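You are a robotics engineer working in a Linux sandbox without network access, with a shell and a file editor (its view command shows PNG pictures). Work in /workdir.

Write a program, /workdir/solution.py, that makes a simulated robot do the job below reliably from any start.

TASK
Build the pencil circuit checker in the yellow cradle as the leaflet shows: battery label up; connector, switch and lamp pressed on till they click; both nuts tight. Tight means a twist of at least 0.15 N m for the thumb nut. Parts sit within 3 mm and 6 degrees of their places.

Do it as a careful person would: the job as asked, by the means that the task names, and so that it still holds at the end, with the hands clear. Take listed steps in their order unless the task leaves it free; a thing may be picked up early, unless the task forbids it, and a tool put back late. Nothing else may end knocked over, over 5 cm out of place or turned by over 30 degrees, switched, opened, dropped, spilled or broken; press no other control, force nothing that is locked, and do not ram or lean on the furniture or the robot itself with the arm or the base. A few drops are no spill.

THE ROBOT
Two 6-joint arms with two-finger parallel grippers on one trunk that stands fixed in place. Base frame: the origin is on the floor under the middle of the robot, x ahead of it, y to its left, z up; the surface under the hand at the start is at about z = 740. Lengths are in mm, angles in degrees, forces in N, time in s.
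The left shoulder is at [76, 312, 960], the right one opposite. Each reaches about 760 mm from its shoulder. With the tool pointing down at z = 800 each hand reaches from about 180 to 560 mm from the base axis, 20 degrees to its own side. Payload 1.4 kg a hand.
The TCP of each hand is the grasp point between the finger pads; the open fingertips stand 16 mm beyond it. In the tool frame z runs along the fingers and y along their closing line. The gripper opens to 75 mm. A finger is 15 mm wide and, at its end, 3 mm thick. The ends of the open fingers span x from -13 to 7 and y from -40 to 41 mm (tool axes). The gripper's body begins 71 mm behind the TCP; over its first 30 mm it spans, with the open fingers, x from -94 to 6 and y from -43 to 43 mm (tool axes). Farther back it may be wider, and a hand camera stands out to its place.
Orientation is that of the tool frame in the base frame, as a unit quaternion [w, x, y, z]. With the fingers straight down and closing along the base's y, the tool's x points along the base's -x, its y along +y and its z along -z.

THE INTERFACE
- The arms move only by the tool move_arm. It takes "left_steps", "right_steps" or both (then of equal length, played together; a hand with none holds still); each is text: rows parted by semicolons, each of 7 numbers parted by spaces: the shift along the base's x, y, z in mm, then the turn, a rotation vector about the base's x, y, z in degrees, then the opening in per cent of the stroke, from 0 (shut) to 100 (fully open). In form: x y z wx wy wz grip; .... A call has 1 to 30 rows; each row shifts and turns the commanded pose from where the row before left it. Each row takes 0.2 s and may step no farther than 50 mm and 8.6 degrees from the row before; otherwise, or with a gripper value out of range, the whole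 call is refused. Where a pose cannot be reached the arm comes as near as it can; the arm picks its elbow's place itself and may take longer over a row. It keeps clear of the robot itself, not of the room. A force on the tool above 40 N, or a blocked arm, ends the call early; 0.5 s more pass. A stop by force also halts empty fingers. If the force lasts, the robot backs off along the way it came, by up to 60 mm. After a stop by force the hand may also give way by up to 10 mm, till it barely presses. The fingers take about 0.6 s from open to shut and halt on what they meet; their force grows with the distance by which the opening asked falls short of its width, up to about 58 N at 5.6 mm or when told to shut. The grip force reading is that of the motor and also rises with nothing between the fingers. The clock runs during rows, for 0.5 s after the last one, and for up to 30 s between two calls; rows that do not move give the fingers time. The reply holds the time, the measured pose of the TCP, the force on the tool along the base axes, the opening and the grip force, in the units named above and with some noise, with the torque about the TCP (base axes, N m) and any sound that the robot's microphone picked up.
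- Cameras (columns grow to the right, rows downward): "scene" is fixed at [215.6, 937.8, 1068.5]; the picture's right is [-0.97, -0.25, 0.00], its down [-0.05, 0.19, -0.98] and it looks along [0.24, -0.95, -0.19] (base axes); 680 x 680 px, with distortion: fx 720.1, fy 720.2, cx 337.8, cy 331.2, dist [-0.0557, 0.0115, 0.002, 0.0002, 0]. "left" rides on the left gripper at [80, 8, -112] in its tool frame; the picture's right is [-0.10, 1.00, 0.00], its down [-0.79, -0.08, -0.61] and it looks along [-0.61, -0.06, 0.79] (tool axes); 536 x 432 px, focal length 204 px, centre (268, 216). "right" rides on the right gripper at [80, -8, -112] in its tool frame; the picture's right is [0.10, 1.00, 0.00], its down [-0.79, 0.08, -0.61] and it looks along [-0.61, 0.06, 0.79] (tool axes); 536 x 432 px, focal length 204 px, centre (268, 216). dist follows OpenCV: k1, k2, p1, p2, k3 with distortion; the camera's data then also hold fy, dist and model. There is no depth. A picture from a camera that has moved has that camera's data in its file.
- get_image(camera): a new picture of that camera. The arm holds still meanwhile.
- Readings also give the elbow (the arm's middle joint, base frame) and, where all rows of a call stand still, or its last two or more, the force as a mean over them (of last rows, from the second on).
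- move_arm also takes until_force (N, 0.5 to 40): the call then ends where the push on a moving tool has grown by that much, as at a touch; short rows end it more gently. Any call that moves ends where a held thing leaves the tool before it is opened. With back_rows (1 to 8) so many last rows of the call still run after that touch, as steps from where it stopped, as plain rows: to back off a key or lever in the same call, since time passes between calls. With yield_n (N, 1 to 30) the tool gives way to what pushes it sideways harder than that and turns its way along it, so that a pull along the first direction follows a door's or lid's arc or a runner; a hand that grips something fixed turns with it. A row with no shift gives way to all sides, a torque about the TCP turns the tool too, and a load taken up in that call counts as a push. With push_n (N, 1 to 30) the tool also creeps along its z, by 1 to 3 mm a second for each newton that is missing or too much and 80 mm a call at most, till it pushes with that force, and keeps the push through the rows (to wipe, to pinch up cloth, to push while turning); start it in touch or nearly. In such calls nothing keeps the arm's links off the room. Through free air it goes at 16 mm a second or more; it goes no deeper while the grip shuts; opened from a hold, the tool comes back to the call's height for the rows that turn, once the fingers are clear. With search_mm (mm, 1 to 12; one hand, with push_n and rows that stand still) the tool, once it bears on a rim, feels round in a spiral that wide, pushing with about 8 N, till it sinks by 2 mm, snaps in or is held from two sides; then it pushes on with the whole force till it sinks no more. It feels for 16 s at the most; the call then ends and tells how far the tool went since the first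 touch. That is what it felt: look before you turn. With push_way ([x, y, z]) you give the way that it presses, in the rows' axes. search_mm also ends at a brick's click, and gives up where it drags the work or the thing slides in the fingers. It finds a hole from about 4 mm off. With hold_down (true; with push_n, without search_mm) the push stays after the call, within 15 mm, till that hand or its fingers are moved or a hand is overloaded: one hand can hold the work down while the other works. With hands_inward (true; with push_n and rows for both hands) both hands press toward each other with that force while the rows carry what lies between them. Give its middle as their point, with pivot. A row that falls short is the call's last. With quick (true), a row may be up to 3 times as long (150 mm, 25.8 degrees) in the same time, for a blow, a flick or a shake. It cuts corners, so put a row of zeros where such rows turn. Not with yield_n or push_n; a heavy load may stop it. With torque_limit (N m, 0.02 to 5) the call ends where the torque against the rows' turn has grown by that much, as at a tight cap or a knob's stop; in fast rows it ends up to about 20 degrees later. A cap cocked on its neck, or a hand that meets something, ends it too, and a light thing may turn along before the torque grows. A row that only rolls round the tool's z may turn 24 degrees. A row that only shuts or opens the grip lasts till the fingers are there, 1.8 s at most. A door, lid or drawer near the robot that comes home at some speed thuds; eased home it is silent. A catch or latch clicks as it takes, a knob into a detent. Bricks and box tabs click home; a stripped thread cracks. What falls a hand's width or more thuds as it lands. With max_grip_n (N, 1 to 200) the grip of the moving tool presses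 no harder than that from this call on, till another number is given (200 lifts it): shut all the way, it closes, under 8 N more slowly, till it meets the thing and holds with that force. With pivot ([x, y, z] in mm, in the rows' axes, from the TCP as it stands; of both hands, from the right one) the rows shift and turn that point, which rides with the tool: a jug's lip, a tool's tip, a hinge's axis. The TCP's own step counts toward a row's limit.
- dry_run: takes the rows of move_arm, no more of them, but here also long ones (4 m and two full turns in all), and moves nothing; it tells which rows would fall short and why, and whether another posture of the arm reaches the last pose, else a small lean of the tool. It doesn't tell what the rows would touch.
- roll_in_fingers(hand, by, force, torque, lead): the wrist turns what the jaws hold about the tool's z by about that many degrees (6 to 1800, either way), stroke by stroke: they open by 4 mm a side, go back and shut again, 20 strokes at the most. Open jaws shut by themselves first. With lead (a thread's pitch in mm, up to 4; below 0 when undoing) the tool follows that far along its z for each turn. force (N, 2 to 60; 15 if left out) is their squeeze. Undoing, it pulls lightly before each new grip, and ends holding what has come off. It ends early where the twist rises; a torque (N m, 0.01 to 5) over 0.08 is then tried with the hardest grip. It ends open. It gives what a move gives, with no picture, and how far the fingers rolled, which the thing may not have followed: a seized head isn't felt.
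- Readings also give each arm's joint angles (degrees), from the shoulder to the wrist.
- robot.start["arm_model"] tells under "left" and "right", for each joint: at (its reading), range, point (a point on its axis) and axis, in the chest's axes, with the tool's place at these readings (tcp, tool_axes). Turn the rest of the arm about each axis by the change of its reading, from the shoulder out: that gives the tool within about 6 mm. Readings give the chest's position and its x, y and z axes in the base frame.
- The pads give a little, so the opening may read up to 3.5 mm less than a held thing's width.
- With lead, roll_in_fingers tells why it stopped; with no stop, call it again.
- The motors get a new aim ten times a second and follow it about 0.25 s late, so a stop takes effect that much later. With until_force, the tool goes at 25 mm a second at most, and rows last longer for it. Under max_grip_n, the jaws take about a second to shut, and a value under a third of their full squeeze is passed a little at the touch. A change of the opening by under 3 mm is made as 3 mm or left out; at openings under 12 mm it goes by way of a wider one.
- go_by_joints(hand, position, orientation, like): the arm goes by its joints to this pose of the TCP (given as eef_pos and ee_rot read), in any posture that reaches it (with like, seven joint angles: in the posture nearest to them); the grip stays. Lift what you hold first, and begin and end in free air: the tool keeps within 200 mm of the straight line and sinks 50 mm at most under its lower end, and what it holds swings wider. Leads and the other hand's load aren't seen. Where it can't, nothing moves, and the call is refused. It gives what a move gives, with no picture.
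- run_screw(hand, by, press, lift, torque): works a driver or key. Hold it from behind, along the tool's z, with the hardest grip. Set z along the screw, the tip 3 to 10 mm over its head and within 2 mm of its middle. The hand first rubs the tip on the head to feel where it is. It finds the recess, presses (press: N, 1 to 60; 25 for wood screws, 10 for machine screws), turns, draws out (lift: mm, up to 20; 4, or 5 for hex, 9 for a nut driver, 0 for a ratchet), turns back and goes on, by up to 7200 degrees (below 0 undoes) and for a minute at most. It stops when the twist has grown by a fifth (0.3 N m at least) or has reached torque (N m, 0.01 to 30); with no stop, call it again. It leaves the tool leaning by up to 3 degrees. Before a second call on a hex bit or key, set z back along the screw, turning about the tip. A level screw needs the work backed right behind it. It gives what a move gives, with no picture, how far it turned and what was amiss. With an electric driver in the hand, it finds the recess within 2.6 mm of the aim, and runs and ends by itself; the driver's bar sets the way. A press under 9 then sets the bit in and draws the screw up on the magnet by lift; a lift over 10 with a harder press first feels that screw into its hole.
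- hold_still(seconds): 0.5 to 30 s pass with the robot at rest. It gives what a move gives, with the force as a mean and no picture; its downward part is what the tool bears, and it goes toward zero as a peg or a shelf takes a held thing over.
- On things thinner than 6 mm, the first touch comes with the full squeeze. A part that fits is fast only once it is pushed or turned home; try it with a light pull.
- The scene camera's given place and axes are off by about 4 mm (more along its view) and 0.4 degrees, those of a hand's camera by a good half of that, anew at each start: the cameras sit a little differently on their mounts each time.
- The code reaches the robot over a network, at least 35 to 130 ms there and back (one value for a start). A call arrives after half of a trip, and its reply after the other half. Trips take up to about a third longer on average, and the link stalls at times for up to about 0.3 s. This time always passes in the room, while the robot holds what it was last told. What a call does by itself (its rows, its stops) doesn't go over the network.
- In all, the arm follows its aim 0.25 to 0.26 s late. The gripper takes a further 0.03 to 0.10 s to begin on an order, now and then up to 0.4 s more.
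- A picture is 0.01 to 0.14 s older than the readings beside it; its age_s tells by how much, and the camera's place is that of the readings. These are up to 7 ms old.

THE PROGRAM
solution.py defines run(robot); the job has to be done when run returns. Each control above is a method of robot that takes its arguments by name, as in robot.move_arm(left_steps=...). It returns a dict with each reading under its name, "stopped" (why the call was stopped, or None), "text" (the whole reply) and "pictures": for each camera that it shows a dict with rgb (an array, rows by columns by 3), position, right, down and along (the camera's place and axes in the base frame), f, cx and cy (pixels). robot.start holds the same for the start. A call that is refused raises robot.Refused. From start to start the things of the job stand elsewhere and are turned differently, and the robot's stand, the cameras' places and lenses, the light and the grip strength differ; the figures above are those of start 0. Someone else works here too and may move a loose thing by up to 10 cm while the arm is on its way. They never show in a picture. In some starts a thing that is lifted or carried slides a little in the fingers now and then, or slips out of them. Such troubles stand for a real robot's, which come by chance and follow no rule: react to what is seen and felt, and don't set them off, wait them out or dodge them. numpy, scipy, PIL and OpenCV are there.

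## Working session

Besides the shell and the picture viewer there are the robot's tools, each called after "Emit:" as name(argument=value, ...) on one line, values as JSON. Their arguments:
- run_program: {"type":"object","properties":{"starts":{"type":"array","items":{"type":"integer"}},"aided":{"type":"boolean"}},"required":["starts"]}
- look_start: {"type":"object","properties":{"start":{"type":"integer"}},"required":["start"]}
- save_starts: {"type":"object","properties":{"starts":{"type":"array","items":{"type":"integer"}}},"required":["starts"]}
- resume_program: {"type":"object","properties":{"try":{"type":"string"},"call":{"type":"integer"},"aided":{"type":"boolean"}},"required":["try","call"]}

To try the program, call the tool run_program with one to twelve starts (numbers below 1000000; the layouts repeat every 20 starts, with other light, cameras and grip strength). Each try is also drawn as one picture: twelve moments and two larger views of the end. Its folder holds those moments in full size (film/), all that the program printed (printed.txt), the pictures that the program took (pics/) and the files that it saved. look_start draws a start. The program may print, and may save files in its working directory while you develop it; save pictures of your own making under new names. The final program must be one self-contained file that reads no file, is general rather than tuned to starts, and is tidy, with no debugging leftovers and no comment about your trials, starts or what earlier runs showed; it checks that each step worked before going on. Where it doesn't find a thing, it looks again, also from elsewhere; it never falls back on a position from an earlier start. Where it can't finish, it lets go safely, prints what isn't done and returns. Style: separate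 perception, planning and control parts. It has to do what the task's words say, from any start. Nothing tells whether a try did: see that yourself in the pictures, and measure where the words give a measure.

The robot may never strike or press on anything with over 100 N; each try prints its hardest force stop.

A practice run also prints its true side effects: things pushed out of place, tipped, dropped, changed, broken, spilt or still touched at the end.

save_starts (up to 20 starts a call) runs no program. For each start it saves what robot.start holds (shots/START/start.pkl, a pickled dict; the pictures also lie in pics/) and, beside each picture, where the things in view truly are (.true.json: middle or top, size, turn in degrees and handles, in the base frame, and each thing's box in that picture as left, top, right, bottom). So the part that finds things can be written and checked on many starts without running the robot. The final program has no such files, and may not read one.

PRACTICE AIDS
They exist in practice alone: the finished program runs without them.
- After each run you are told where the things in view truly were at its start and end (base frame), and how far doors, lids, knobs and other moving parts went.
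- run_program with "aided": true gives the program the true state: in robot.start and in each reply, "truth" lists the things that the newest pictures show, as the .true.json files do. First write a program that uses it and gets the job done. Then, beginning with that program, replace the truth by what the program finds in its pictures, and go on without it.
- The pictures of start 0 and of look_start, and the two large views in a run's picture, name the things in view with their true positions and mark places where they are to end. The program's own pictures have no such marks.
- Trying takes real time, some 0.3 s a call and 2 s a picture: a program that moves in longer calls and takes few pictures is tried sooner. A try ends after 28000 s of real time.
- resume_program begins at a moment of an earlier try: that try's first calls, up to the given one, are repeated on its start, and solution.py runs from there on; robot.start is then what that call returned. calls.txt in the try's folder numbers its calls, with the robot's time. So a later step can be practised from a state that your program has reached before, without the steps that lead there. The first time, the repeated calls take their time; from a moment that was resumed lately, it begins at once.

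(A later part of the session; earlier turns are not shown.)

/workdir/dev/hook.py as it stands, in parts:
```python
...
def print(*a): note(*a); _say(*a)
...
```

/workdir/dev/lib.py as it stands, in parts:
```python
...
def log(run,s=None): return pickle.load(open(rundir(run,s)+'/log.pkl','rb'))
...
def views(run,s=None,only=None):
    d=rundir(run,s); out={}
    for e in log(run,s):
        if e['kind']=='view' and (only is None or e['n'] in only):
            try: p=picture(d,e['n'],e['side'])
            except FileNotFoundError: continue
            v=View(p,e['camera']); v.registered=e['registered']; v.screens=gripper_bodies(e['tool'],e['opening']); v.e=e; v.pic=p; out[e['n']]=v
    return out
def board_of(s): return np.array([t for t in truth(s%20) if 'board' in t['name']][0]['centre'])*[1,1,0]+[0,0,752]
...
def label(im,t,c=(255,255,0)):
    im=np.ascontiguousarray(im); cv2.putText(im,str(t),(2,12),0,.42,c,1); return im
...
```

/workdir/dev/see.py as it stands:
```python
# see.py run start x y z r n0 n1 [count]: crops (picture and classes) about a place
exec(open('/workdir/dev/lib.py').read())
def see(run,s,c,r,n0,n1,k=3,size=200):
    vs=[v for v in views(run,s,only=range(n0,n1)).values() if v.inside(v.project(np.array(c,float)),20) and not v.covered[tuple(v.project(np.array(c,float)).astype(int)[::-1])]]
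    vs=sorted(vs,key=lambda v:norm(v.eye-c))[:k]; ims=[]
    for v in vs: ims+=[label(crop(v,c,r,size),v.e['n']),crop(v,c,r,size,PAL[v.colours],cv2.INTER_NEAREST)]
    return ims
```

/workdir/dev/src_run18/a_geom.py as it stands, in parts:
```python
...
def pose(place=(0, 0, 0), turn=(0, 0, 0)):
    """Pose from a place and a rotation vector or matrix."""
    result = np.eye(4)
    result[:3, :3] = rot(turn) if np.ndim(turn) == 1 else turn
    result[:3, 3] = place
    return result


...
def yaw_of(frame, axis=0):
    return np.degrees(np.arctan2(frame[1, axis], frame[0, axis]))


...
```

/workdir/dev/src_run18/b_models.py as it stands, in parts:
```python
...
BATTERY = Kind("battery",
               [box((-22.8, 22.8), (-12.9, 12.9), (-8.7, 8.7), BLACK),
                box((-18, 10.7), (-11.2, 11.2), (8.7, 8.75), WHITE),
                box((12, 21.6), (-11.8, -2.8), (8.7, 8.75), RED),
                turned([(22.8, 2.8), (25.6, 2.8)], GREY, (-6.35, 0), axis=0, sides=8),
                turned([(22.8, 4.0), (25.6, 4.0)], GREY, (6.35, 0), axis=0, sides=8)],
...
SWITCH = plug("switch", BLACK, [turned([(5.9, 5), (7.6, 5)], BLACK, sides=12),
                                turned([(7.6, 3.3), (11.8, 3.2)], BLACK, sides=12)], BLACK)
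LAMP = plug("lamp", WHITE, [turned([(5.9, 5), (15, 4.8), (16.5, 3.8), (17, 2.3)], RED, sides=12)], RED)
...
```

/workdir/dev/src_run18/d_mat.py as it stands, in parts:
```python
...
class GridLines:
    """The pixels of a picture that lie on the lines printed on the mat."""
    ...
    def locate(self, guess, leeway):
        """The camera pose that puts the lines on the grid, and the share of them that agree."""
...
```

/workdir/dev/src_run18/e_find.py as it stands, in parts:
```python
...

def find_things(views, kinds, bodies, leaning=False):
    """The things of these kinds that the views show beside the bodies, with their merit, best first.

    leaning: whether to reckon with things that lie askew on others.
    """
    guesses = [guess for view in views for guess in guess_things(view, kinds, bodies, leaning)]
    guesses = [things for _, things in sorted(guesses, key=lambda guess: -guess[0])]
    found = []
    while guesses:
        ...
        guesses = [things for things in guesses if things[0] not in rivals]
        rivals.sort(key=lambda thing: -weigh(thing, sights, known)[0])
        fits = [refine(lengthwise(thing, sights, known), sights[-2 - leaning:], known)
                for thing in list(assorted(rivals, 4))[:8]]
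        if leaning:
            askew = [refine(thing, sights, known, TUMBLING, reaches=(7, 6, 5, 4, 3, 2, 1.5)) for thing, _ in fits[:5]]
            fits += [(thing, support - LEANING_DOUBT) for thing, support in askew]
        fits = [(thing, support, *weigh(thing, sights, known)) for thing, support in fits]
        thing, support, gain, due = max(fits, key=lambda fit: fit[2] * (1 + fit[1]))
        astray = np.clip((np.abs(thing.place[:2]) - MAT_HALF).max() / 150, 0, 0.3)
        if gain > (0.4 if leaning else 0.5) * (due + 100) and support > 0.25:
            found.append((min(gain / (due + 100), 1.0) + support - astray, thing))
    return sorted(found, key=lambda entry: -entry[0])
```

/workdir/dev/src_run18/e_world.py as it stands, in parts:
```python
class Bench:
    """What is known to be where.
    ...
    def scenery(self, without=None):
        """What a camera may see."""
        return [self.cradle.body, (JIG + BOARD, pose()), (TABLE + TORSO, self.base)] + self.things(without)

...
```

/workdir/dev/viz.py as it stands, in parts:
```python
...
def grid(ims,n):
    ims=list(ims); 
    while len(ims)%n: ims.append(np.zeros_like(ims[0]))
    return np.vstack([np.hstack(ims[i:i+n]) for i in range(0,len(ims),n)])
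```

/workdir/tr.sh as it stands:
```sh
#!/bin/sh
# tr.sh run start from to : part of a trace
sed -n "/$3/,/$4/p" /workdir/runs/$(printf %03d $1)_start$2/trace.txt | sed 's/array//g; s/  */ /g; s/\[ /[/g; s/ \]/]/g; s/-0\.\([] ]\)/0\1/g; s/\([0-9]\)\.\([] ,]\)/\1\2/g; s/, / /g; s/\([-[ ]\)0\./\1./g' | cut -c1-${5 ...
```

View /workdir/v/a.png

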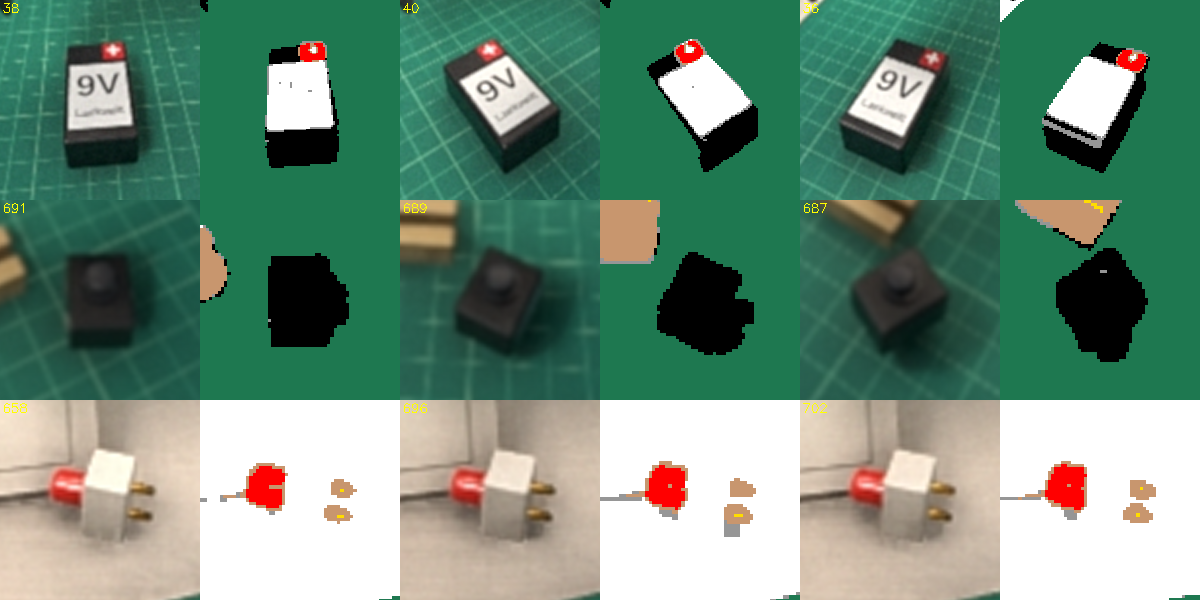

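```bash
cd /workdir && cat > /tmp/t.py <<'EOF'
exec(open('dev/see.py').read())
src=open('src/e_find.py').read().replace("        thing, support, gain, due = max(fits","        for f in fits: print('     ',f[0].kind.name,f[0].place,f[0].frame[2,:3],'%.0f'%yaw_of(f[0].frame),np.array(f[1:]))\n        thing, support, gain, due = max(fits")
exec(src[src.index('def find_things'):])
for s,ns,k in ((120,(36,38,40),BATTERY),(127,(687,689,691),SWITCH),(132,(656,658,660),LAMP)):
    vs=list(views(18,s,only=ns).values()); B=Bench(); B.base=pose(-board_of(s)); print(s,len(vs))
    for m,t in find_things(vs,[k],B.scenery(),True): print('%.2f'%m,t.place,t.frame[2,:3],yaw_of(t.frame))
EOF
python3 /tmp/t.py | head -60; ./tr.sh 18 120 "bearings" "CAUGHT" 150 | grep "bearings\|gripped\|watch\|line up\|lowered\|at grip" | head -24
```

```text
120 3
      battery [ 41.78 255.06   8.7 ] [0. 0. 1.] 180 [    0.26 14473.37 20952.89]
      battery [ 42.77 255.12   8.7 ] [0. 0. 1.] 0 [    0.29 14827.89 21420.81]
      battery [ 40.56 255.11   8.7 ] [0. 0. 1.] 180 [    0.32 13979.16 21314.09]
      battery [ 42.75 253.63   8.7 ] [0. 0. 1.] -14 [    0.17 12458.75 21513.84]
      battery [ 47.24 254.97  22.8 ] [1. 0. 0.] -1 [    0.21  6777.74 17597.99]
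      battery [ 47.11 252.72  22.8 ] [1. 0. 0.] -16 [    0.2   6496.69 17429.1 ]
      battery [ 45.08 254.01  25.6 ] [-1.  0.  0.] 179 [    0.2   6071.28 19342.34]
      battery [ 44.75 252.74  25.6 ] [-1.  0.  0.] 165 [    0.2   6121.32 19073.57]
      battery [ 41.4  255.06   8.1 ] [-0.03  0.01  1.  ] 180 [    0.21 14477.33 21230.22]
      battery [ 43.43 254.98   8.56] [ 0.   -0.01  1.  ] 0 [    0.23 15548.99 21252.95]
      battery [ 41.18 255.03   8.33] [-0.02  0.01  1.  ] 180 [    0.22 14364.99 21262.19]
      battery [ 42.62 253.3    8.76] [-0.03 -0.06  1.  ] -10 [    0.08 13178.53 21229.72]
      battery [ 47.29 255.06  22.85] [ 1.   -0.01 -0.04] 163 [    0.1   6368.42 17063.05]
      battery [ 14.06 420.08   0.9 ] [0. 1. 0.] -105 [   0.13 1622.59 5779.59]
      battery [ 14.15 420.48   0.9 ] [0. 1. 0.] -120 [   0.14 1333.62 6147.33]
      battery [ 13.97 424.64  -3.25] [ 0.  0. -1.] -104 [   0.1  1177.99 6744.93]
      battery [ 29.56 438.54  -3.3 ] [0. 0. 1.] -76 [   0.12 1292.25 5649.57]
      battery [ 15.76 425.54  -3.25] [ 0.  0. -1.] -89 [   0.09  972.18 7316.47]
      battery [ 26.08 434.34  -3.3 ] [0. 0. 1.] -59 [   0.12  932.79 6172.6 ]
      battery [ 23.81 430.65   0.9 ] [ 0. -1.  0.] -60 [   0.1   922.61 7623.65]
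      battery [ 13.73 419.4    0.9 ] [ 0. -1.  0.] -75 [   0.11  436.38 7977.38]
      battery [ 14.29 418.5   -0.69] [ 0.08  1.   -0.03] -107 [  -0.   1629.34 5699.1 ]
      battery [ 13.29 421.41  -2.38] [ 0.08  0.99 -0.08] -118 [   0.02 1251.12 5929.51]
      battery [ 12.74 423.15  -3.72] [ 0.06  0.14 -0.99] -103 [   0.03 1378.76 6843.6 ]
      battery [ 30.59 436.91  -0.44] [-0.01  0.06  1.  ] -79 [   0.04 1473.63 5624.01]
      battery [ 15.48 426.28  -4.93] [ 0.04  0.05 -1.  ] -90 [  -0.01  948.86 7005.57]
127 3
      switch [ -71.61 -278.56   14.  ] [0. 0. 1.] 74 [   0.13 4636.5  4473.5 ]
      switch [ -72.34 -278.36   14.  ] [0. 0. 1.] 65 [   0.16 4547.77 4498.7 ]
      switch [ -71.04 -278.61   14.  ] [0. 0. 1.] 60 [   0.11 4678.43 4460.9 ]
      switch [ -70.45 -278.63   14.  ] [0. 0. 1.] 72 [   0.1  4651.02 4439.9 ]
      switch [ -68.55 -279.04    9.85] [-1.  0.  0.] 178 [   0.12 4309.67 3677.51]
      switch [ -67.36 -278.15    9.85] [-1.  0.  0.] 161 [   0.14 4225.58 3635.51]
      switch [ -68.47 -278.54    7.85] [0. 1. 0.] -149 [   0.09 4274.15 3891.74]
      switch [ -68.01 -278.68    7.85] [0. 1. 0.] -149 [   0.1  4239.72 3895.94]
      switch [ -72.63 -278.46   14.09] [-0.06 -0.    1.  ] 66 [   0.1  4457.23 4544.91]
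      switch [ -72.62 -278.3    13.86] [-0.03 -0.04  1.  ] 66 [   0.14 4420.29 4475.6 ]
      switch [ -72.86 -278.66   15.06] [-0.18  0.08  0.98] 64 [   0.08 4456.23 4717.13]
      switch [ -72.58 -278.64   15.03] [-0.11  0.09  0.99] 67 [   0.06 4575.19 4668.82]
      switch [ -69.23 -278.93    9.58] [-1.    0.04  0.05] -146 [  -0.   4418.32 3751.02]
      switch [61.92 15.49 28.85] [0. 1. 0.] -175 [  0.26 611.24 536.8 ]
      switch [60.28 15.49 30.85] [-1.  0.  0.] 102 [  0.24 611.85 562.  ]
      switch [62.41 16.12 28.85] [0. 1. 0.] -164 [  0.22 592.8  494.79]
      switch [66.97 22.52 28.85] [0. 1. 0.] 169 [  0.3  563.89 592.27]
      switch [59.27 14.87 30.85] [-1.  0.  0.] 77 [  0.27 576.19 591.58]
      switch [51.58  2.77 35.  ] [0. 0. 1.] 165 [  0.22 547.66 736.2 ]
      switch [53.07  3.33 35.  ] [0. 0. 1.] 135 [  0.26 546.19 683.82]
      switch [62.17 14.94 28.58] [-0.06  1.   -0.05] -170 [  0.21 579.44 488.49]
      switch [60.7  14.92 30.4 ] [-1.   -0.08 -0.05] -17 [  0.1  593.62 532.42]
      switch [62.8  15.65 28.38] [-0.07  1.   -0.06] -168 [  0.19 579.09 490.59]
      switch [66.78 22.44 29.95] [-0.17  0.98  0.07] 170 [  0.21 520.46 625.87]
      switch [58.84 14.91 30.71] [-0.99 -0.16  0.03] -12 [  0.15 496.14 553.77]
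      switch [  31.03 -302.63    9.85] [-1.  0.  0.] 51 [   0.14 1514.27 1825.1 ]
      switch [  22.43 -301.78   14.  ] [0. 0. 1.] 101 [   0.47 1303.69 2146.44]
      switch [  22.87 -301.8    14.  ] [0. 0. 1.] 104 [   0.36 1350.65 2135.94]
      switch [  33.44 -304.29    9.85] [-1.  0.  0.] -63 [   0.14 1437.4  1879.71]
      switch [  34.63 -304.6     7.85] [0. 1. 0.] 11 [   0.16 1373.09 1802.  ]
      switch [  26.81 -302.83    7.85] [0. 1. 0.] -17 [   0.19 1291.42 1881.81]
      switch [  35.57 -302.77    2.  ] [0. 0. 1.] 170 [   0.2  1120.46 1503.77]
bearings right True 28367.746 25014.45806568145 (0 0 0) [75.96 -7.47 -107.29]
bearings left True 33255.258 28486.835406579965 (0 0 0) [80.4 8.49 -114.9]
 at grip [-.29 -1.92 -.75 -.25 .15 -.59]
 at grip [-.93 -1.45 -.04 -.24 -.07 -.23]
 at grip [3.56 .16 5.09 .08 -.5 0]
 gripped [-3.6 1.08 -1.99 -.02 -.35 1.1] .33 moved [1.11 -.06 -1.42]
 watch [-2.15 -1.84 38.58] in hand [0 .13 1.4 .21 1.41 -.37] .37
 watch [-2.6 .11 26.51] in hand [0 -.11 .46 .05 -.82 .24] .44
 line up [.08 -.23 -.99 -.31 .27 -.47]
 watch [-.08 .24 25.46] in hand [0 0 -.14 -.08 .45 .3] .42
 lowered 7.3 [-2.44 -.29 -4.53 -.19 .53 -.2] 4.8Exception ignored on flushing sys.stdout:
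BrokenPipeError: [Errno 32] Broken pipe
```

```bash
cd /workdir && ./tr.sh 18 120 "plan battery" "keeps catching" 150 | grep -v "recheck\|seat\|watch" | sed 's/ F .*//' | head -64; sed -n '/^class Calibration/,$p' src/f_arm.py
```

```text
 plan battery True 22.5 ('left' 'open 39/26' ([-3.68 0  13.72]) 'pick z,x' ([.26 0  -.97]) ([-.97 -.01 -.26]) 'put' ([-2.6 0  13.7]) ([0 0 1]) ([.26 0
 #117 t=269/523 l 13 [-15.7 14.6 -5.5 .5 5.4 30.1] g39
 #118 look [39.2 253 57.1] off [-.3 -1.6 -.2 0 .1 -.1] 
 #119 t=272/529 l 10 [-.1 2.2 -17 .2 .1 1.3] g39
 #120 look [39.8 256.7 41.3] off [-.2 .6 .2 0 -.1 .2] 
 #121 t=273/534 l 4 [-.8 -1.6 -18.9 -.2 .2 -.8] g39
 #122 look [39.2 256.8 23.2] off [-.4 1.2 .4 .1 -.1 .1] 
 at grip [-.29 -1.92 -.75 -.25 .15 -.59]
 #123 t=275/536 l 2 [-.5 -1.5 -.3 -.2 .1 -.4] g39
 #124 look [39.8 256.3 22.5] off [0 1.7 .6 0 0 .2] 
 at grip [-.93 -1.45 -.04 -.24 -.07 -.23]
 #125 t=276/540 l 2 [-.7 -1.2 -.1 -.2 0 -.3] g39
 #126 look [35.2 254.7 17.3] off [-.7 1.6 -.7 .2 .1 .2] 
 at grip [3.56 .16 5.09 .08 -.5 0]
 #127 t=278/545 l 7 [0 0 0 0 0 0] g18 {'max_grip_n': 200.0}
 #128 look [36.9 253.8 19.6] off [-.4 1.6 -.3 0 .1 .2] 
 gripped [-3.6 1.08 -1.99 -.02 -.35 1.1] .33 moved [1.11 -.06 -1.42]
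 #129 t=283/555 l 19 [-46.5 -261.9 27.3 -1.6 1.2 .6] g18
 #130 look [-8.7 -2.9 48.1] off [.1 .5 .2 0 -.1 0] 
 #131 t=286/564 l 10 [-.9 1.6 -13.5 .2 -1.3 1.4] g18
 #132 look [-9.4 -1.1 35.4] off [-.6 -1 .2 0 -.1 -.1] 
 line up [.08 -.23 -.99 -.31 .27 -.47]
 #133 t=287/571 l 3 [.2 .1 -5 -.2 .2 -.4] g18
 #134 look [-6.9 -1 34.8] off [.1 .1 1.3 .1 -.1 0] 
 lowered 7.3 [-2.44 -.29 -4.53 -.19 .53 -.2] 4.8
 CAUGHT at 12.1
 #135 t=289/576 l 2 [0 0 7.9 0 -.2 -.1] g18
 #136 t=291/582 l 10 [0 -.1 -.4 0 0 0] g18
 #137 look [-8.4 -.2 37.7] off [.3 .9 .1 .1 0 0] 
 line up [-.8 -1.15 -.18 -.24 .2 -.14]
 #138 t=294/589 l 10 [-.7 -1 -.1 -.2 .2 -.1] g18
 #139 look [-8.6 -1.5 38.2] off [.1 .4 .2 -.1 0 0] 
 line up [-.55 .32 -.77 .14 .29 .15]
 #140 t=297/598 l 10 [-.3 0 -.5 0 .2 0] g18
 #141 look [-7.9 -2.5 38.2] off [-.4 -.8 .3 0 0 0] 
 line up [-1.23 1.27 -.87 .18 .47 .07]
 #142 t=300/605 l 10 [-.3 1 -.6 .1 .4 .1] g18
 #143 look [-9.6 -1 36.6] off [0 -.1 -.2 0 0 -.1] 
 line up [.57 -.39 .74 -.07 -.04 -.36]
 #144 t=301/611 l 3 [.2 -.2 -4.7 0 0 -.3] g18
 #145 look [-9 -1 35.8] off [0 -.1 1.1 .1 -.1 .1] 
 lowered 9.4 [-.03 -.4 -3.78 -.06 .19 -.29] 3.9
 CAUGHT at 13.3
 #146 t=303/616 l 2 [.1 0 6.8 0 .1 -.2] g18
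 #147 t=305/621 l 10 [0 0 -.5 0 0 0] g18
 #148 look [-9.4 -.8 38.5] off [.2 .7 .2 .1 0 -.1] 
 line up [.37 -.62 -.01 0 .01 .06]
 #149 t=308/627 l 10 [.3 -.6 0 0 0 0] g18
 #150 look [-9 -1.8 38.7] off [-.3 -.9 -.1 0 0 0] 
 line up [-.04 .3 -.24 -.03 .2 -.05]
 #151 t=310/632 l 3 [.1 .5 -4.3 0 .1 0] g18
 #152 look [-7.7 -2.4 38.2] off [.1 .1 1 0 -.1 .1] 
 lowered 11.6 [-1.42 .98 -4.06 .11 .69 -.01] 4.4
 CAUGHT at 16.0
 #153 t=311/636 l 2 [.8 0 7.4 0 .2 0] g18
 #154 t=313/641 l 10 [0 0 -.4 0 0 0] g18
 #155 look [-8.3 -.8 40.2] off [.5 .6 .1 0 0 0] 
 line up [.14 -.76 .93 -.21 -.23 .07]
 #156 t=316/647 l 10 [0 -.7 .7 -.2 -.2 0] g18
 #157 look [-8.2 -1.1 41.2] off [.4 .9 .1 0 .1 .1] 
 line up [-.03 -.52 -.05 .06 -.09 -.18]
 #158 t=318/651 l 3 [-.2 -.8 -4.8 0 -.1 -.2] g18
 #159 look [-8.2 -1.1 36] off [0 .3 .3 0 0 0] 
 lowered 13.6 [.03 -.57 .29 .06 -.05 -.41] -.3
class Calibration:
    """A Kalman filter for how the tool's true pose on the mat follows from the joint readings."""

    BASE, TOOL, OFFSET, SAG, PLAY = (slice(6 * i, 6 * i + 6) for i in range(5))
    SPREAD = np.r_[40, 40, 6, 1, 1, 1.5, 1, 1, 1, 0.5, 0.5, 0.5, [2.5] * 6, [0.8] * 6, [0.18] * 6]
    BOARD_SLIDE = np.array([10, 10, 0, 0, 0, 1.5])

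    def __init__(self, kinematics, base):
        self.kinematics, self.origin = kinematics, base
        self.state, self.variance = np.zeros(30), np.diag(self.SPREAD ** 2)

    @property
    def base(self):
        return self.origin @ pose(*np.split(self.state[self.BASE], 2))

    @property
    def tip(self):
        return pose(*np.split(self.state[self.TOOL], 2))

    def _load(self, angles):
        """The moment of the arm's weight about each joint, on a scale of about one."""
        _, points, axes = self.kinematics.chain(angles)
        masses = np.triu(np.tile([0, 0, 1.0, 0.6, 0, 1.0], (6, 1)), 1)
        levers = masses @ points - masses.sum(1)[:, None] * points
        return (levers[:, 0] * axes[:, 1] - levers[:, 1] * axes[:, 0]) / 500

    def _errors(self, angles):
        return self.state[self.OFFSET] + self.state[self.PLAY] + self.state[self.SAG] * self._load(angles)

    def true_pose(self, angles):
        return self.base @ self.kinematics.chain(angles + self._errors(angles))[0] @ self.tip

    def solve(self, tool):
        """The joint readings at which the tool truly has that pose."""
        angles = self.kinematics.solve(inv(self.base) @ tool @ inv(self.tip))
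        return angles - self._errors(angles - self._errors(angles))

    def spare(self, tools):
        angles = self.kinematics.solve(inv(self.base) @ tools @ inv(self.tip))
        return np.minimum(self.kinematics.spare(angles), self.kinematics.spare(angles - self.state[self.OFFSET]))

    def stir(self, travel):
        """Forgets the play of the joints as far as they have turned."""
        keep = np.ones(30)
        keep[self.PLAY] = np.exp(-0.05 - np.abs(travel) / 2)
        self.state *= keep
        self.variance = self.variance * np.outer(keep, keep) + np.diag((1 - keep ** 2) * self.SPREAD ** 2)

    def learn(self, angles, seen):
        """Takes in a sighting of the tool; one that is far off means that the board has slid."""
        base, tool = self.base, self.true_pose(angles)
        _, points, axes = self.kinematics.chain(angles + self._errors(angles))

        def turning(about, through):
            return np.c_[np.radians(np.cross(about, tool[:3, 3] - through)), about].T

        def freed(frame):
            return np.c_[np.r_[frame[:3, :3], np.zeros((3, 3))], turning(frame[:3, :3].T, frame[:3, 3])]

        joints = turning(axes @ base[:3, :3].T, apply(base, points))
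        slopes = np.c_[freed(base), freed(tool), joints, joints * self._load(angles), joints]
        noise, miss = np.diag(np.repeat([0.15, 0.08], 3) ** 2), step_between(tool, seen)
        if norm(miss[:2]) > 5 + 3 * np.sqrt(np.trace(slopes[:2] @ self.variance @ slopes[:2].T)):
            self.variance[self.BASE, self.BASE] += np.diag(self.BOARD_SLIDE ** 2)
        gain = self.variance @ slopes.T @ np.linalg.inv(slopes @ self.variance @ slopes.T + noise)
        self.state += gain @ miss
        kept = np.eye(30) - gain @ slopes
        self.variance = kept @ self.variance @ kept.T + gain @ noise @ gain.T
```

```bash
cd /workdir && for s in 128 132; do ./tr.sh 18 $s "plan lamp" "does not click" 190 | grep  "plan\|gripped\|press\|CAUGHT\|lowered -1" | awk '!/press (2.5|7.5|12.5|17.5)/' | head -16; done; ./tr.sh 18 128 "does not click" "ZZZ" 190 | grep  "plan\|gripped\|press\|CAUGHT\|lowered -1\|heard"; cat dev/press.py | head -30
```

```text
 plan lamp True 18.0 ('right' 'open 29/16' ([-5.43 0  13.12]) 'pick z,x' ([.19 -.33 -.92]) ([-.47 .8  -.38]) 'put' ([-88.18 -14.49 20.3]) ([0 0 1]) ([0  .38 -.92]) ([-.01 -.92 -.38]))
 gripped [1 .14 -.23 -.66 .2 -2.32] .52 moved [1.15 .89 2.78]
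 lowered -1.0 [.15 -.81 -1.14 .06 .23 -.26] 1.2
 press 5.0 [-.05 -.56 -6.46 -.54 -.12 .03]
 press 10.0 [-.16 -.61 -6.31 -.45 -.13 .02]
 press 15.0 [1.29 1.88 -1.36 .35 .09 .01]
 press 20.0 [-.13 -.48 -5.94 -.18 .17 -.02]
 lowered -1.0 [.29 .56 -2.07 .05 -.13 .03] 2.1
 press 5.0 [.98 -.05 -4.41 -.27 -.38 .19]
 press 10.0 [.3 -.48 -6.31 -.47 -.16 .05]
 press 15.0 [2.1 1.55 -1.21 .68 -.58 -.12]
 press 20.0 [.31 -.33 -5.96 -.32 -.09 -.11]
 lowered -1.0 [.39 -.48 -1.78 -.09 -.36 -.03] 1.8
 press 5.0 [.38 -.34 -6.3 -.4 -.28 .04]
 press 10.0 [.42 -.39 -6.14 -.03 -.08 -.08]
 press 15.0 [.5 -.25 -6.03 -.3 .2 -.04]
 plan lamp True 25.2 ('right' 'open 29/16' ([-5.43 0  13.12]) 'pick z,x' ([.33 .19 -.92]) ([-.8  -.46 -.38]) 'put' ([-88.29 -14.51 20.3]) ([0 0 1]) ([0  .38 -.92]) ([-.01 -.92 -.38]))
 gripped [-.5 -.08 -.66 1.21 .18 2.5] .60 moved [.93 .28 -2.74]
 lowered -1.0 [-.39 -.77 -1.51 -.05 .28 -.17] 1.6
 press 5.0 [-.64 -1.25 -6.66 -.5 -.44 .05]
 press 10.0 [-.57 -1.14 -6.31 -.26 -.11 .38]
 press 15.0 [-.59 -1.07 -6.22 -.31 .06 .28]
 press 20.0 [-.59 -1.02 -6.11 -.2 .19 .22]
 lowered -1.0 [-.39 -1.32 -2.4 .1 .31 0] 2.5
 press 5.0 [-.49 -1.77 -6.91 -.79 .12 .32]
 press 10.0 [-.57 -1.65 -6.64 -.5 -.1 .17]
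 press 15.0 [-.49 -1.29 -6.12 -.18 .22 .22]
 press 20.0 [-.51 -1.19 -6.02 -.21 .31 .1]
 lowered -1.0 [-.28 -.49 -1.5 -.18 -.04 -.08] 1.5
 press 5.0 [-.43 -.94 -6.22 -.59 -.34 .35]
 press 10.0 [-.45 -1.01 -6.1 -.31 -.14 .32]
 press 15.0 [-.4 -1.04 -5.96 -.12 .23 .17]
 lowered -1.0 [-.05 -.25 -.95 -.08 -.11 .09] 1.0
 plan lamp True 18.5 ('right' 'open 29/16' ([1.66 0  12.59]) 'pick z,x' ([.06 -.11 -.99]) ([.47 -.87 .13]) 'put' ([-87.36 -14.71 20.3]) ([0 0 1]) ([0  -.13 -.99]) ([0  -.99 .13]))
 gripped [-.13 .09 -.89 .57 .16 -2.75] .52 moved [.17 .05 1.95]
 lowered -1.0 [.16 .21 -3.17 .02 -.23 .37] 3.2
 CAUGHT at 2.2
 lowered -1.0 [.13 .75 -3.02 .02 .05 .02] 3.0
 press 2.5 [.17 1.27 -7.57 .65 .24 -.28]
 press 5.0 [.17 1.13 -7.07 .56 .14 -.44]
 press 7.5 [.14 1.26 -7.06 .47 .16 -.46]
 press 10.0 [.08 1.3 -7.03 .49 -.01 -.35]
 press 12.5 [.07 1.37 -6.99 .41 .04 -.34]
 press 15.0 [.02 1.36 -6.96 .55 -.1 -.31]
 press 17.5 [.06 1.52 -6.88 .07 .02 0]
 press 20.0 [.01 1.45 -6.84 .25 -.1 0]
 lowered -1.0 [-.01 .01 -3.21 -.21 .2 .24] 3.3
 CAUGHT at 2.3
 lowered -1.0 [-.07 1.01 -2.44 .34 -.18 -.07] 2.5
 press 2.5 [.11 1.44 -7.07 .87 .44 -.58]
 press 5.0 [.04 1.51 -7.01 .57 .32 -.51]
 press 7.5 [.02 1.52 -6.95 .49 .24 -.39]
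 press 10.0 [-.02 1.55 -6.94 .34 .05 -.23]
 press 12.5 [-.04 1.51 -6.91 .36 .04 -.23]
 press 15.0 [-.05 1.46 -6.83 .44 -.01 -.23]
 press 17.5 [-.09 1.4 -6.7 .37 -.23 -.03]
 press 20.0 [-.08 1.29 -6.55 .42 -.26 -.04]
 lowered -1.0 [.23 -.11 -2.98 -.2 .15 .09] 3.0
 press 2.5 [.22 .66 -6.96 .4 .18 -.09]
 press 5.0 [.26 .98 -5.21 .56 .32 -.5]
 #777 t=1104/2192 r 3 [.3 2.4 -1.7 .8 .2 -.3] g8 F [-.7 1.27 10.31] T [-.04 -.02 .1] w 15.2 39.1 {'heard': 'snap'}
 press 7.5 [.14 1.06 -1.93 .22 -.05 -.29]
import re,sys,glob
import numpy as np
run=int(sys.argv[1]); step=sys.argv[2]
num=lambda s:[float(x) for x in re.findall(r'-?\d+\.?\d*(?:e-?\d+)?',s)]
for d in sorted(glob.glob(f'/workdir/runs/{run:03d}_*')):
    cur='';out=[];F=off=None;heard=''
    for l in open(d+'/trace.txt'):
        if l.startswith('STEP'): cur=l
        if step not in cur: continue
        if ' F [' in l: F=num(l.split(' F [')[1].split(']')[0]); heard='*' if 'snap' in l else ''
        if ' look ' in l: off=num(l.split('off')[1])
        if l.startswith('   press'):
            v=num(l)
            if v[0]==3: out.append([])
            out[-1].append((v[0],F,off,v[1:],heard))
    for seq in out[:3]:
        print(d[-3:],' | '.join('%d%s F%.0f,%.0f off%.0f m%.1f,%.1f,%.1f'%(f,h,F[0],F[2],np.hypot(*o[:2]),*m[:3]) for f,F,o,m,h in (seq[:1]+seq[1:][-3:])))
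```

```bash
cd /workdir && cat > dev/press.py <<'EOF'
import re,sys,glob
run=int(sys.argv[1])
num=lambda s:[float(x) for x in re.findall(r'-?\d+\.?\d*(?:e-?\d+)?',s)]
for d in sorted(glob.glob(f'/workdir/runs/{run:03d}_*')):
    cur='';out=[];heard='';reg='';seat=None
    for l in open(d+'/trace.txt'):
        if l.startswith('STEP'): cur=l
        if 'switch' not in cur and 'lamp' not in cur: continue
        if ' F [' in l: heard='*' if 'snap' in l else ''
        if ' look ' in l: reg='?' if 'NOT' in l else ''
        if l.startswith('   seat'): seat=num(l)
        if l.startswith('   press'):
            v=num(l)
            if v[0]==2.5: out.append([cur[5:8]+' seat %.1f,%.1f at %.1f,%.1f:'%(seat[0],seat[1]-seat[3]*1.536,-v[1],-v[2])])
            out[-1].append('%.1f%s%s'%(-v[3],heard,reg))
    for seq in out: print(d[-3:],*seq)
EOF
python3 dev/press.py 18; python3 dev/press.py 16 | head -0
```

```text
120 swi seat 0.6,1.0 at 0.2,0.1: 4.1 3.9 3.6 0.3*
120 lam seat 0.6,0.2 at -0.3,0.2: 4.8 4.2 0.8? 0.4*
121 swi seat 0.4,0.5 at 0.0,0.0: 3.8 3.3 3.0 -0.1*
121 lam seat 0.6,0.3 at -0.1,-0.4: 4.8 1.9*
123 swi seat 0.5,0.5 at -0.2,0.2: 3.8 3.7 1.5 -1.4*
123 lam seat 0.6,0.4 at 1.1,0.8: 7.7 7.7 7.7 7.7 7.7 7.7 7.7 7.7
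123 lam seat 0.8,-0.5 at -0.2,-0.7: 5.1 4.1 0.8*
124 swi seat 0.6,0.5 at 0.1,-0.7: 4.4 3.7 0.6*
124 lam seat 0.5,0.3 at 0.0,-0.5: 4.5 1.1*
125 swi seat 0.1,0.7 at 0.1,-0.6: 3.9 3.8 1.0*
125 lam seat -0.1,0.2 at -0.0,-0.2: 3.9 0.7*
126 swi seat 0.1,0.7 at 0.6,-0.3: 6.3 6.2 5.6 5.4 3.6 0.3*
126 lam seat -0.2,-0.6 at -0.1,-0.5: 4.5 1.1*
127 swi seat 0.0,0.6 at -0.1,-0.2: 6.1 6.0 6.0 5.9 5.6 4.1 -0.1*
127 lam seat 0.4,0.3 at 0.1,-0.2: 5.8 4.3 0.5*
128 swi seat -0.1,0.5 at 0.4,-0.3: 4.7 1.5*
128 lam seat 0.0,0.1 at -0.6,0.5: 4.5? 6.5 6.4 6.3 1.8? 1.4? 6.0 5.9
128 lam seat 0.6,0.2 at -1.0,0.3: 4.8? 4.4? 3.5? 6.3 6.3 1.2? 6.1 6.0
128 lam seat 0.6,0.3 at -0.3,0.6: 6.8 6.3 3.5? 6.1 2.5? 6.0 5.9 5.8
128 lam seat 0.6,0.4 at -0.2,-1.3: 7.6 7.1 7.1 7.0 7.0 7.0 6.9 6.8
128 lam seat 0.9,0.1 at -0.1,-1.4: 7.1 7.0 7.0 6.9 6.9 6.8 6.7 6.5
128 lam seat 0.9,-0.0 at -0.2,-0.7: 7.0 5.2 1.9*
131 swi seat 0.0,0.5 at -0.0,-0.4: 4.9 4.2 3.7 0.5*
131 lam seat 0.1,0.1 at 0.4,-0.4: 4.8 4.5 4.1 0.8*
132 swi seat -0.2,0.5 at -0.0,-0.8: 5.9 5.6 3.9 0.3*
132 lam seat -0.2,0.3 at 0.6,1.1: 6.9 6.7 6.3 6.3 6.3 6.2 6.2 6.1
132 lam seat 0.1,0.3 at 0.5,1.9: 7.1 6.9 6.8 6.6 6.5 6.1 6.1 6.0
132 lam seat 0.4,0.2 at 0.5,0.8: 6.3 6.2 6.2 6.1 6.0 6.0 5.9 5.8
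133 swi seat -0.2,0.5 at 0.8,0.1: 6.5 4.8 3.8 0.6*
133 lam seat -0.2,-0.6 at 0.1,0.1: 5.2 3.7 3.2 -0.1*
134 swi seat 0.5,0.5 at 0.1,-0.6: 5.1 4.6 1.1*
134 lam seat 0.5,0.2 at -0.1,0.1: 3.8 3.0 2.8 -0.4*Traceback (most recent call last):
  File "/workdir/dev/press.py", line 15, in <module>
    out[-1].append('%.1f%s%s'%(-v[3],heard,reg))
    ~~~^^^^
IndexError: list index out of range
```

```bash
cd /workdir && sed -n '/^def register/,/^def sight/p' src/d_mat.py | head -30; for s in 120 121 123 124 125 126 127 128 131 132 133 134; do echo $s $(grep "NOT REG" runs/018_start$s/trace.txt | awk '{print $1}' | tr -d '#'); done; ./tr.sh 18 134 "STEP far clamp" "passed its" 200 | tail -12;  ./tr.sh 18 133 "STEP far thumb" "^far thumb" 220 | grep -v weights | tail -6
```

```text
def register(view):
    """Replaces the view's guessed camera pose by the one that the mat shows, if it can."""
    lines = GridLines(view)
    if len(lines.rays) < 500:
        return
    for leeway in (0, 1, 3):
        camera, agreement = lines.locate(view.camera, leeway)
        if agreement > 0.5:
            view.camera, view.registered = lines.count_off(camera, view.camera), True
            return


def sight_cradle(view, level):
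120 379 381 383 649 657 1068
121 98 100
123 595 599
124
125
126
127
128 587 595 597 612 614 616 618 624 630 635 645 649
131
132
133
134
 #836 t=1219/2367 r 3 [6.5 .3 8.9 -.4 -2.3 .3] g8 F [.9 1.8 4.2] T [-.07 .07 .03] w 15.0 33.1 {'stops so far': '1 the hardest at 40 N'}
 #837 look [-87.5 -17.8 31.3] off [.3 .6 .6 .3 0 0] 
 watch [-87.57 -14.84 20.13] in hand [.01 0 .17 -.56 .03 -.04] .41
 #838 t=1221/2371 r 2 [0 0 0 0 0 0] g28 F [-.79 -.7 1.12] T [-.03 .0 -.04] w 28.2 .0 {'stops so far': '1 the hardest at 40 N'}
 #839 t=1222/2373 r 5 [.4 -.4 28 -.2 .1 0] g28 F [-.1 .3 -.5] T [.0 .0 -.02] w 28.2 .0 {'stops so far': '1 the hardest at 40 N'}
 #840 look [-87.8 -18.3 54.4] off [.9 0 -1.9 .1 .1 -.1] 
 FITTED lamp [-.04 -.06 0 0 0 0] True
 #841 t=1228/2381 r 23 [70.6 23.6 19.9 21 -11.7 -68.7] g75 F [.6 .4 -1.1] T [-.01 -.01 .0] w 74.7 .1 {'stops so far': '1 the hardest at 40 N'}
 #842 look [-18.8 7.3 74.8] off [.2 -.4 -.8 -.1 .1 .2] 
 weights bat .79/3287 con .61/517 pen .96/1385 pen .59/1140 cla .81/2459 cla .93/8697 thu 1.00/1544 thu 1.04/3627 swi 1.61/126 lam 1.17/1931
The circuit checker is built.
 #843 t=1233/2387 r 20 [-183.6 -464.6 102.9 -6.6 21.2 -20.7] g75 F [.1 .9 -1.1] T [.0 .01 .0] w 74.7 .1 {'stops so far': '1 the hardest at 40 N'}
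 #495 look [-88.8 -17.5 59.4] off [.2 -.1 -.6 0 0 0] 
 FITTED lamp [.09 .03 0 0 0 0] True
 #496 t=742/1553 r 21 [82.2 36.6 10.1 8.9 -7 -63.7] g75 F [.6 -.8 .0] T [.0 .01 .02] w 74.9 .1 
 #497 look [-8.4 17.2 74.3] off [-1.1 .2 .1 -.1 .3 .1] 
The circuit checker is built.
 #498 t=747/1558 r 21 [-64.3 -492.7 134 -1.9 8.6 -27.6] g75 F [-.45 .56 -.14] T [-.05 -.03 .02] w 74.9 .0 
```

```bash
cd /workdir && ./tr.sh 18 134 "bearings left" "passed its" 170 | grep -v "seat\|watch" | tail -12; ./tr.sh 18 134 "bearings left" "passed its" 250 | grep "plan" | tail -1; echo;  ./tr.sh 18 133 "bearings left" "^far thumb" 260 | grep "plan\|reach\|strokes" | tail -3;  ./tr.sh 18 133 "bearings left" "^far thumb" 200 | tail -5 | head -3; cat > /tmp/t.py <<'EOF'
exec(open('dev/see.py').read())
ims=[]
for s,n in ((120,381),(120,649),(120,1068),(121,98),(123,595),(128,595)):
    v=views(18,s,only=[n])[n]; L=GridLines(v); print(s,n,len(L.rays),v.eye,[round(L.locate(v.camera,k)[1],2) for k in (0,1,3)] if len(L.rays)>100 else '')
    ims.append(label(cv2.resize(np.uint8(v.rgb)[::-1,::-1],(400,322)),(s,n)))
wr('a.png',grid(ims,3))
EOF
python3 /tmp/t.py
```

```text
 #322 look [6.2 -23.5 68.2] off [4.2 2.9 .3 .3 -.7 .1] 
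 line up [30.94 18.93 5.66 -.54 1.43 -.07]
 #323 t=448/920 r 7 [-5.6 -4.4 -13.7 -1.2 2.2 0] g54 F [-12.1 -7.9 -2.1] T [.07 -.11 -.02] w 60.6 49.4 
 #324 look [4 -25.7 58.2] off [3.2 2.8 2.4 .5 -1 0] 
 lowered 25.5 [33.36 21.38 10.58 .08 .67 -.01] -10.5
 #325 t=450/924 r 5 [1.1 .7 -9.2 .2 .3 0] g54 F [-22.4 -14.5 -4.0] T [.05 -.14 .0] w 60.6 49.0 
 #326 look [.7 -28.7 44.6] off [1.1 1.2 -1 0 -.4 0] 
 lowered 20.2 [37.07 24.54 19.11 .69 -.35 .15] -18.7
 #327 t=451/928 r 4 [.8 .8 -7.6 .3 .3 .1] g54 F [1.3 1.5 -.8] T [.02 -.02 -.01] w 60.6 48.4 
 #328 look [1.8 -28.4 49.2] off [.8 .3 0 -.1 -.2 -.1] 
 lowered 14.9 [35.93 24.18 9.21 .45 .02 .17] -9.0
 #329 t=453/933 r 4 [.9 1 -7.1 .2 .1 0] g54 F [-1.5 -1.3 -1.1] T [.02 .0 .0] w 60.6 49.6 {'stopped': 'stopped in row 4 (right hand): the force on the tool passed its limi
 plan clamp bar True 24.9 ('right' 'open 75/62' ([0  6.01 14.5]) 'pick z,x' ([.21 .32 -.92]) ([-.52 -.76 -.38]) 'put' ([50.17 .05 27]) ([0 0 1]) ([.38 0  -.92]) ([-.92 0  -.38]))

 plan thumb nut True 10.1 ('right' 'open 35/22' ([0  0  12.7]) 'pick z,x' ([0 -0 -1]) ([.27 -.96 0]) 'put' ([49.57 .33 47.3]) ([0 0 1]) ([0 -0 -1]) ([.87 -.5  0]))
 #231 t=331/781 r 10 [.1 -.1 -22.4 -.1 -.1 -.7] g35 F [.1 .8 1.0] T [.01 -.01 -.02] w 34.9 .0 {'right hand out of reach approached as far as the arm can': "row 1 (row 1: the arm would meet the robot's body; short by 12.0 mm and 1.0 degrees)"}
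far thumb nut: right hand out of reach approached as far as the arm can
 #229 t=330/778 r 17 [-60.7 -157.3 -11.7 0 .3 16.4] g35 F [1.0 .5 .8] T [.02 .0 -.03] w 34.9 .1 
 #230 look [-104.3 -180.8 58.2] off [-.7 .7 .7 .1 0 .1] 
 recheck [-.1 -.14 -.9] .59 1.00 2570
120 381 3365 [-248.68   65.34  114.05] [np.float64(0.48), np.float64(0.48), np.float64(0.48)]
120 649 14746 [-162.71   -8.06  122.53] [np.float64(0.48), np.float64(0.48), np.float64(0.48)]
120 1068 8649 [ -81.97 -124.39  111.82] [np.float64(0.49), np.float64(0.49), np.float64(0.49)]
121 98 12099 [-168.87  261.27   94.87] [np.float64(0.48), np.float64(0.48), np.float64(0.48)]
123 595 7802 [  44.26 -193.08   67.67] [np.float64(0.49), np.float64(0.49), np.float64(0.49)]
128 595 9740 [ -84.59 -136.84  110.52] [np.float64(0.49), np.float64(0.49), np.float64(0.49)]
```

View /workdir/v/a.png

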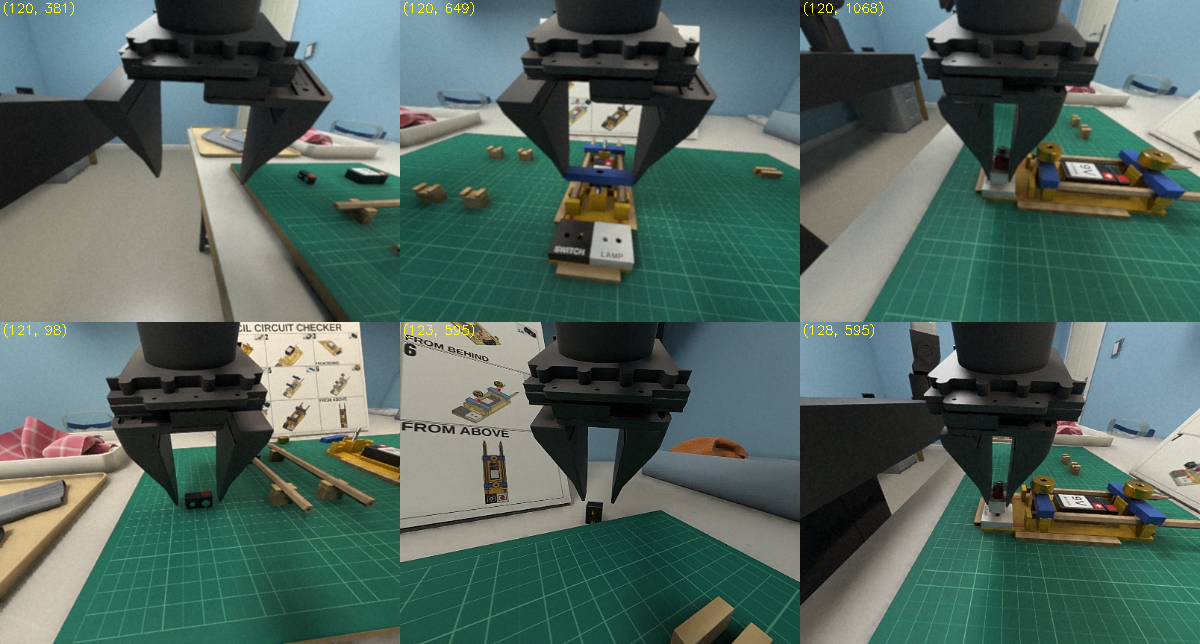

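```bash
cd /workdir && ./tr.sh 18 134 "open 75.62" "#323" 190 | grep -v "seat\|recheck" | tail -32 | head -24; ./tr.sh 18 134 "#329" "FITTED far" 150 | grep "STEP\|plan\|CAUGHT\|found\|weights\|#33[0-4]"; cat > /tmp/t.py <<'EOF'
exec(open('dev/see.py').read())
vs=views(18,134,only=range(308,330)); ks=[k for k in (310,312,314,322,326,328) if k in vs]
wr('a.png',grid([label(cv2.resize(np.uint8(vs[k].rgb)[::-1,::-1],(400,322)),k) for k in ks],3))
for e in log(18,134):
    if e['kind']=='move' and e['n'] in (309,311,313,315,325): print(e['n'],e['reply']['right_joint angles'],e['reply']['right_eef_pos'],e['reply']['left_eef_pos'])
EOF
python3 /tmp/t.py
```

```text
 watch [-87.55 -14.78 30.48] in hand [.02 0 .12 -.42 -.02 .05] .46
 line up [.02 0 .41 .1 -.05 -.1]
 #824 t=1212/2342 r 3 [.1 -.1 -4.1 .2 -.1 0] g8 F [.6 .7 1.9] T [-.01 .06 .02] w 15.0 33.3 {'stops so far': '1 the hardest at 40 N'}
 #825 look [-87.4 -17.6 38.5] off [.2 .2 0 .1 0 0] 
 watch [-87.54 -14.7 27.2] in hand [.03 0 -.01 -.62 -.02 .06] .45
 lowered -1.0 [.02 -.08 -.91 .23 -.03 -.12] 1.0
 #826 t=1213/2346 r 4 [-1.3 .1 -7.6 .3 .4 0] g8 F [.22 1.34 9.89] T [-.01 .07 .02] w 15.0 32.9 {'stops so far': '1 the hardest at 40 N'}
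 #827 look [-87.6 -17.6 35.4] off [.3 .8 1.1 .2 -.3 0] 
 press 2.5 [.09 -.11 -3.8 -.06 .28 -.13]
 #828 t=1214/2350 r 3 [-1.1 .1 -1.9 .1 .5 -.1] g8 F [.74 1.42 12.39] T [.08 .01 .01] w 15.0 33.0 {'stops so far': '1 the hardest at 40 N'}
 #829 look [-87.6 -17.7 34.6] off [.5 .4 1.7 .1 -.3 0] 
 press 5.0 [.1 -.07 -3.03 -.09 .33 -.13]
 #830 t=1216/2353 r 3 [-1.1 0 -1.8 0 .6 -.1] g8 F [.65 1.95 12.88] T [.05 .02 .0] w 15.0 33.1 {'stops so far': '1 the hardest at 40 N'}
 #831 look [-87.5 -17.7 34.4] off [.6 .6 1.9 .2 -.4 .1] 
 press 7.5 [.08 -.03 -2.8 0 .23 -.13]
 #832 t=1217/2357 r 3 [-1.1 .1 -1.9 .1 .5 -.1] g8 F [-1.08 -.59 9.71] T [.02 -.04 .03] w 15.0 33.5 {'heard': 'snap' 'stops so far': '1 the hardest at 40 N'}
 #833 look [-87.3 -17.5 31.2] off [1 .5 2.5 .2 -.4 .1] 
 press 10.0 [-.02 -.14 .42 .34 -.29 -.05]
 #834 t=1218/2361 r 3 [-1.5 -.3 -1.7 .3 .2 -.1] g8 F [.93 2.72 13.1] T [-.03 .04 .07] w 15.0 32.8 {'stops so far': '1 the hardest at 40 N'}
 #835 look [-87.4 -17.7 31.1] off [1.1 .5 2.5 .1 -.5 .1] 
 #836 t=1219/2367 r 3 [6.5 .3 8.9 -.4 -2.3 .3] g8 F [.9 1.8 4.2] T [-.07 .07 .03] w 15.0 33.1 {'stops so far': '1 the hardest at 40 N'}
 #837 look [-87.5 -17.8 31.3] off [.3 .6 .6 .3 0 0] 
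 watch [-87.57 -14.84 20.13] in hand [.01 0 .17 -.56 .03 -.04] .41
 #838 t=1221/2371 r 2 [0 0 0 0 0 0] g28 F [-.79 -.7 1.12] T [-.03 .0 -.04] w 28.2 .0 {'stops so far': '1 the hardest at 40 N'}
 #330 t=458/942 r 24 [-123.4 -88.2 -2.3 -3.2 -2.2 55.5] g54 F [-.8 -.8 .1] T [.01 .01 -.04] w 60.6 49.5 {'stops so far': '1 the hardest at 40 N'}
 #331 look [-116.3 -111.4 44.9] off [5.5 .3 -1.1 -.2 -.1 -.4] 
 #332 t=461/949 r 10 [-4.9 1.2 -13.9 -.1 .6 .6] g54 F [-.9 -.3 .9] T [.02 -.01 -.06] w 60.6 48.9 {'stops so far': '1 the hardest at 40 N'}
 #333 look [-121.9 -109.9 29.9] off [1.6 1.4 .2 0 .1 .2] 
 #334 t=464/955 r 10 [1.1 -.8 0 -.2 0 -.3] g54 F [-.8 -.1 .9] T [-.01 .01 .01] w 60.6 49.0 {'stops so far': '1 the hardest at 40 N'}
 weights bat .70/4499 con .58/550 pen .78/2133 pen .50/1992
STEP far clamp bar
 plan clamp bar True 24.4 ('left' 'open 27/14' ([28.68 0  13.72]) 'pick z,x' ([.07 .25 -.97]) ([.26 .93 .26]) 'put' ([50.64 .48 27]) ([0 0 1]) ([0  -.
313 [34.1, 75.5, 0.0, 16.8, 77.1, 95.6, 34.4] [495.4, 5.2, 832.2] [247.3, 422.5, 964.1]
315 [34.1, 78.1, 0.0, 15.6, 81.3, 95.6, 34.6] [478.7, -6.2, 813.8] [247.3, 422.5, 964.1]
325 [33.6, 75.8, 0.0, 22.2, 75.9, 94.7, 34.1] [483.7, -5.2, 805.6] [247.3, 422.5, 964.1]
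```

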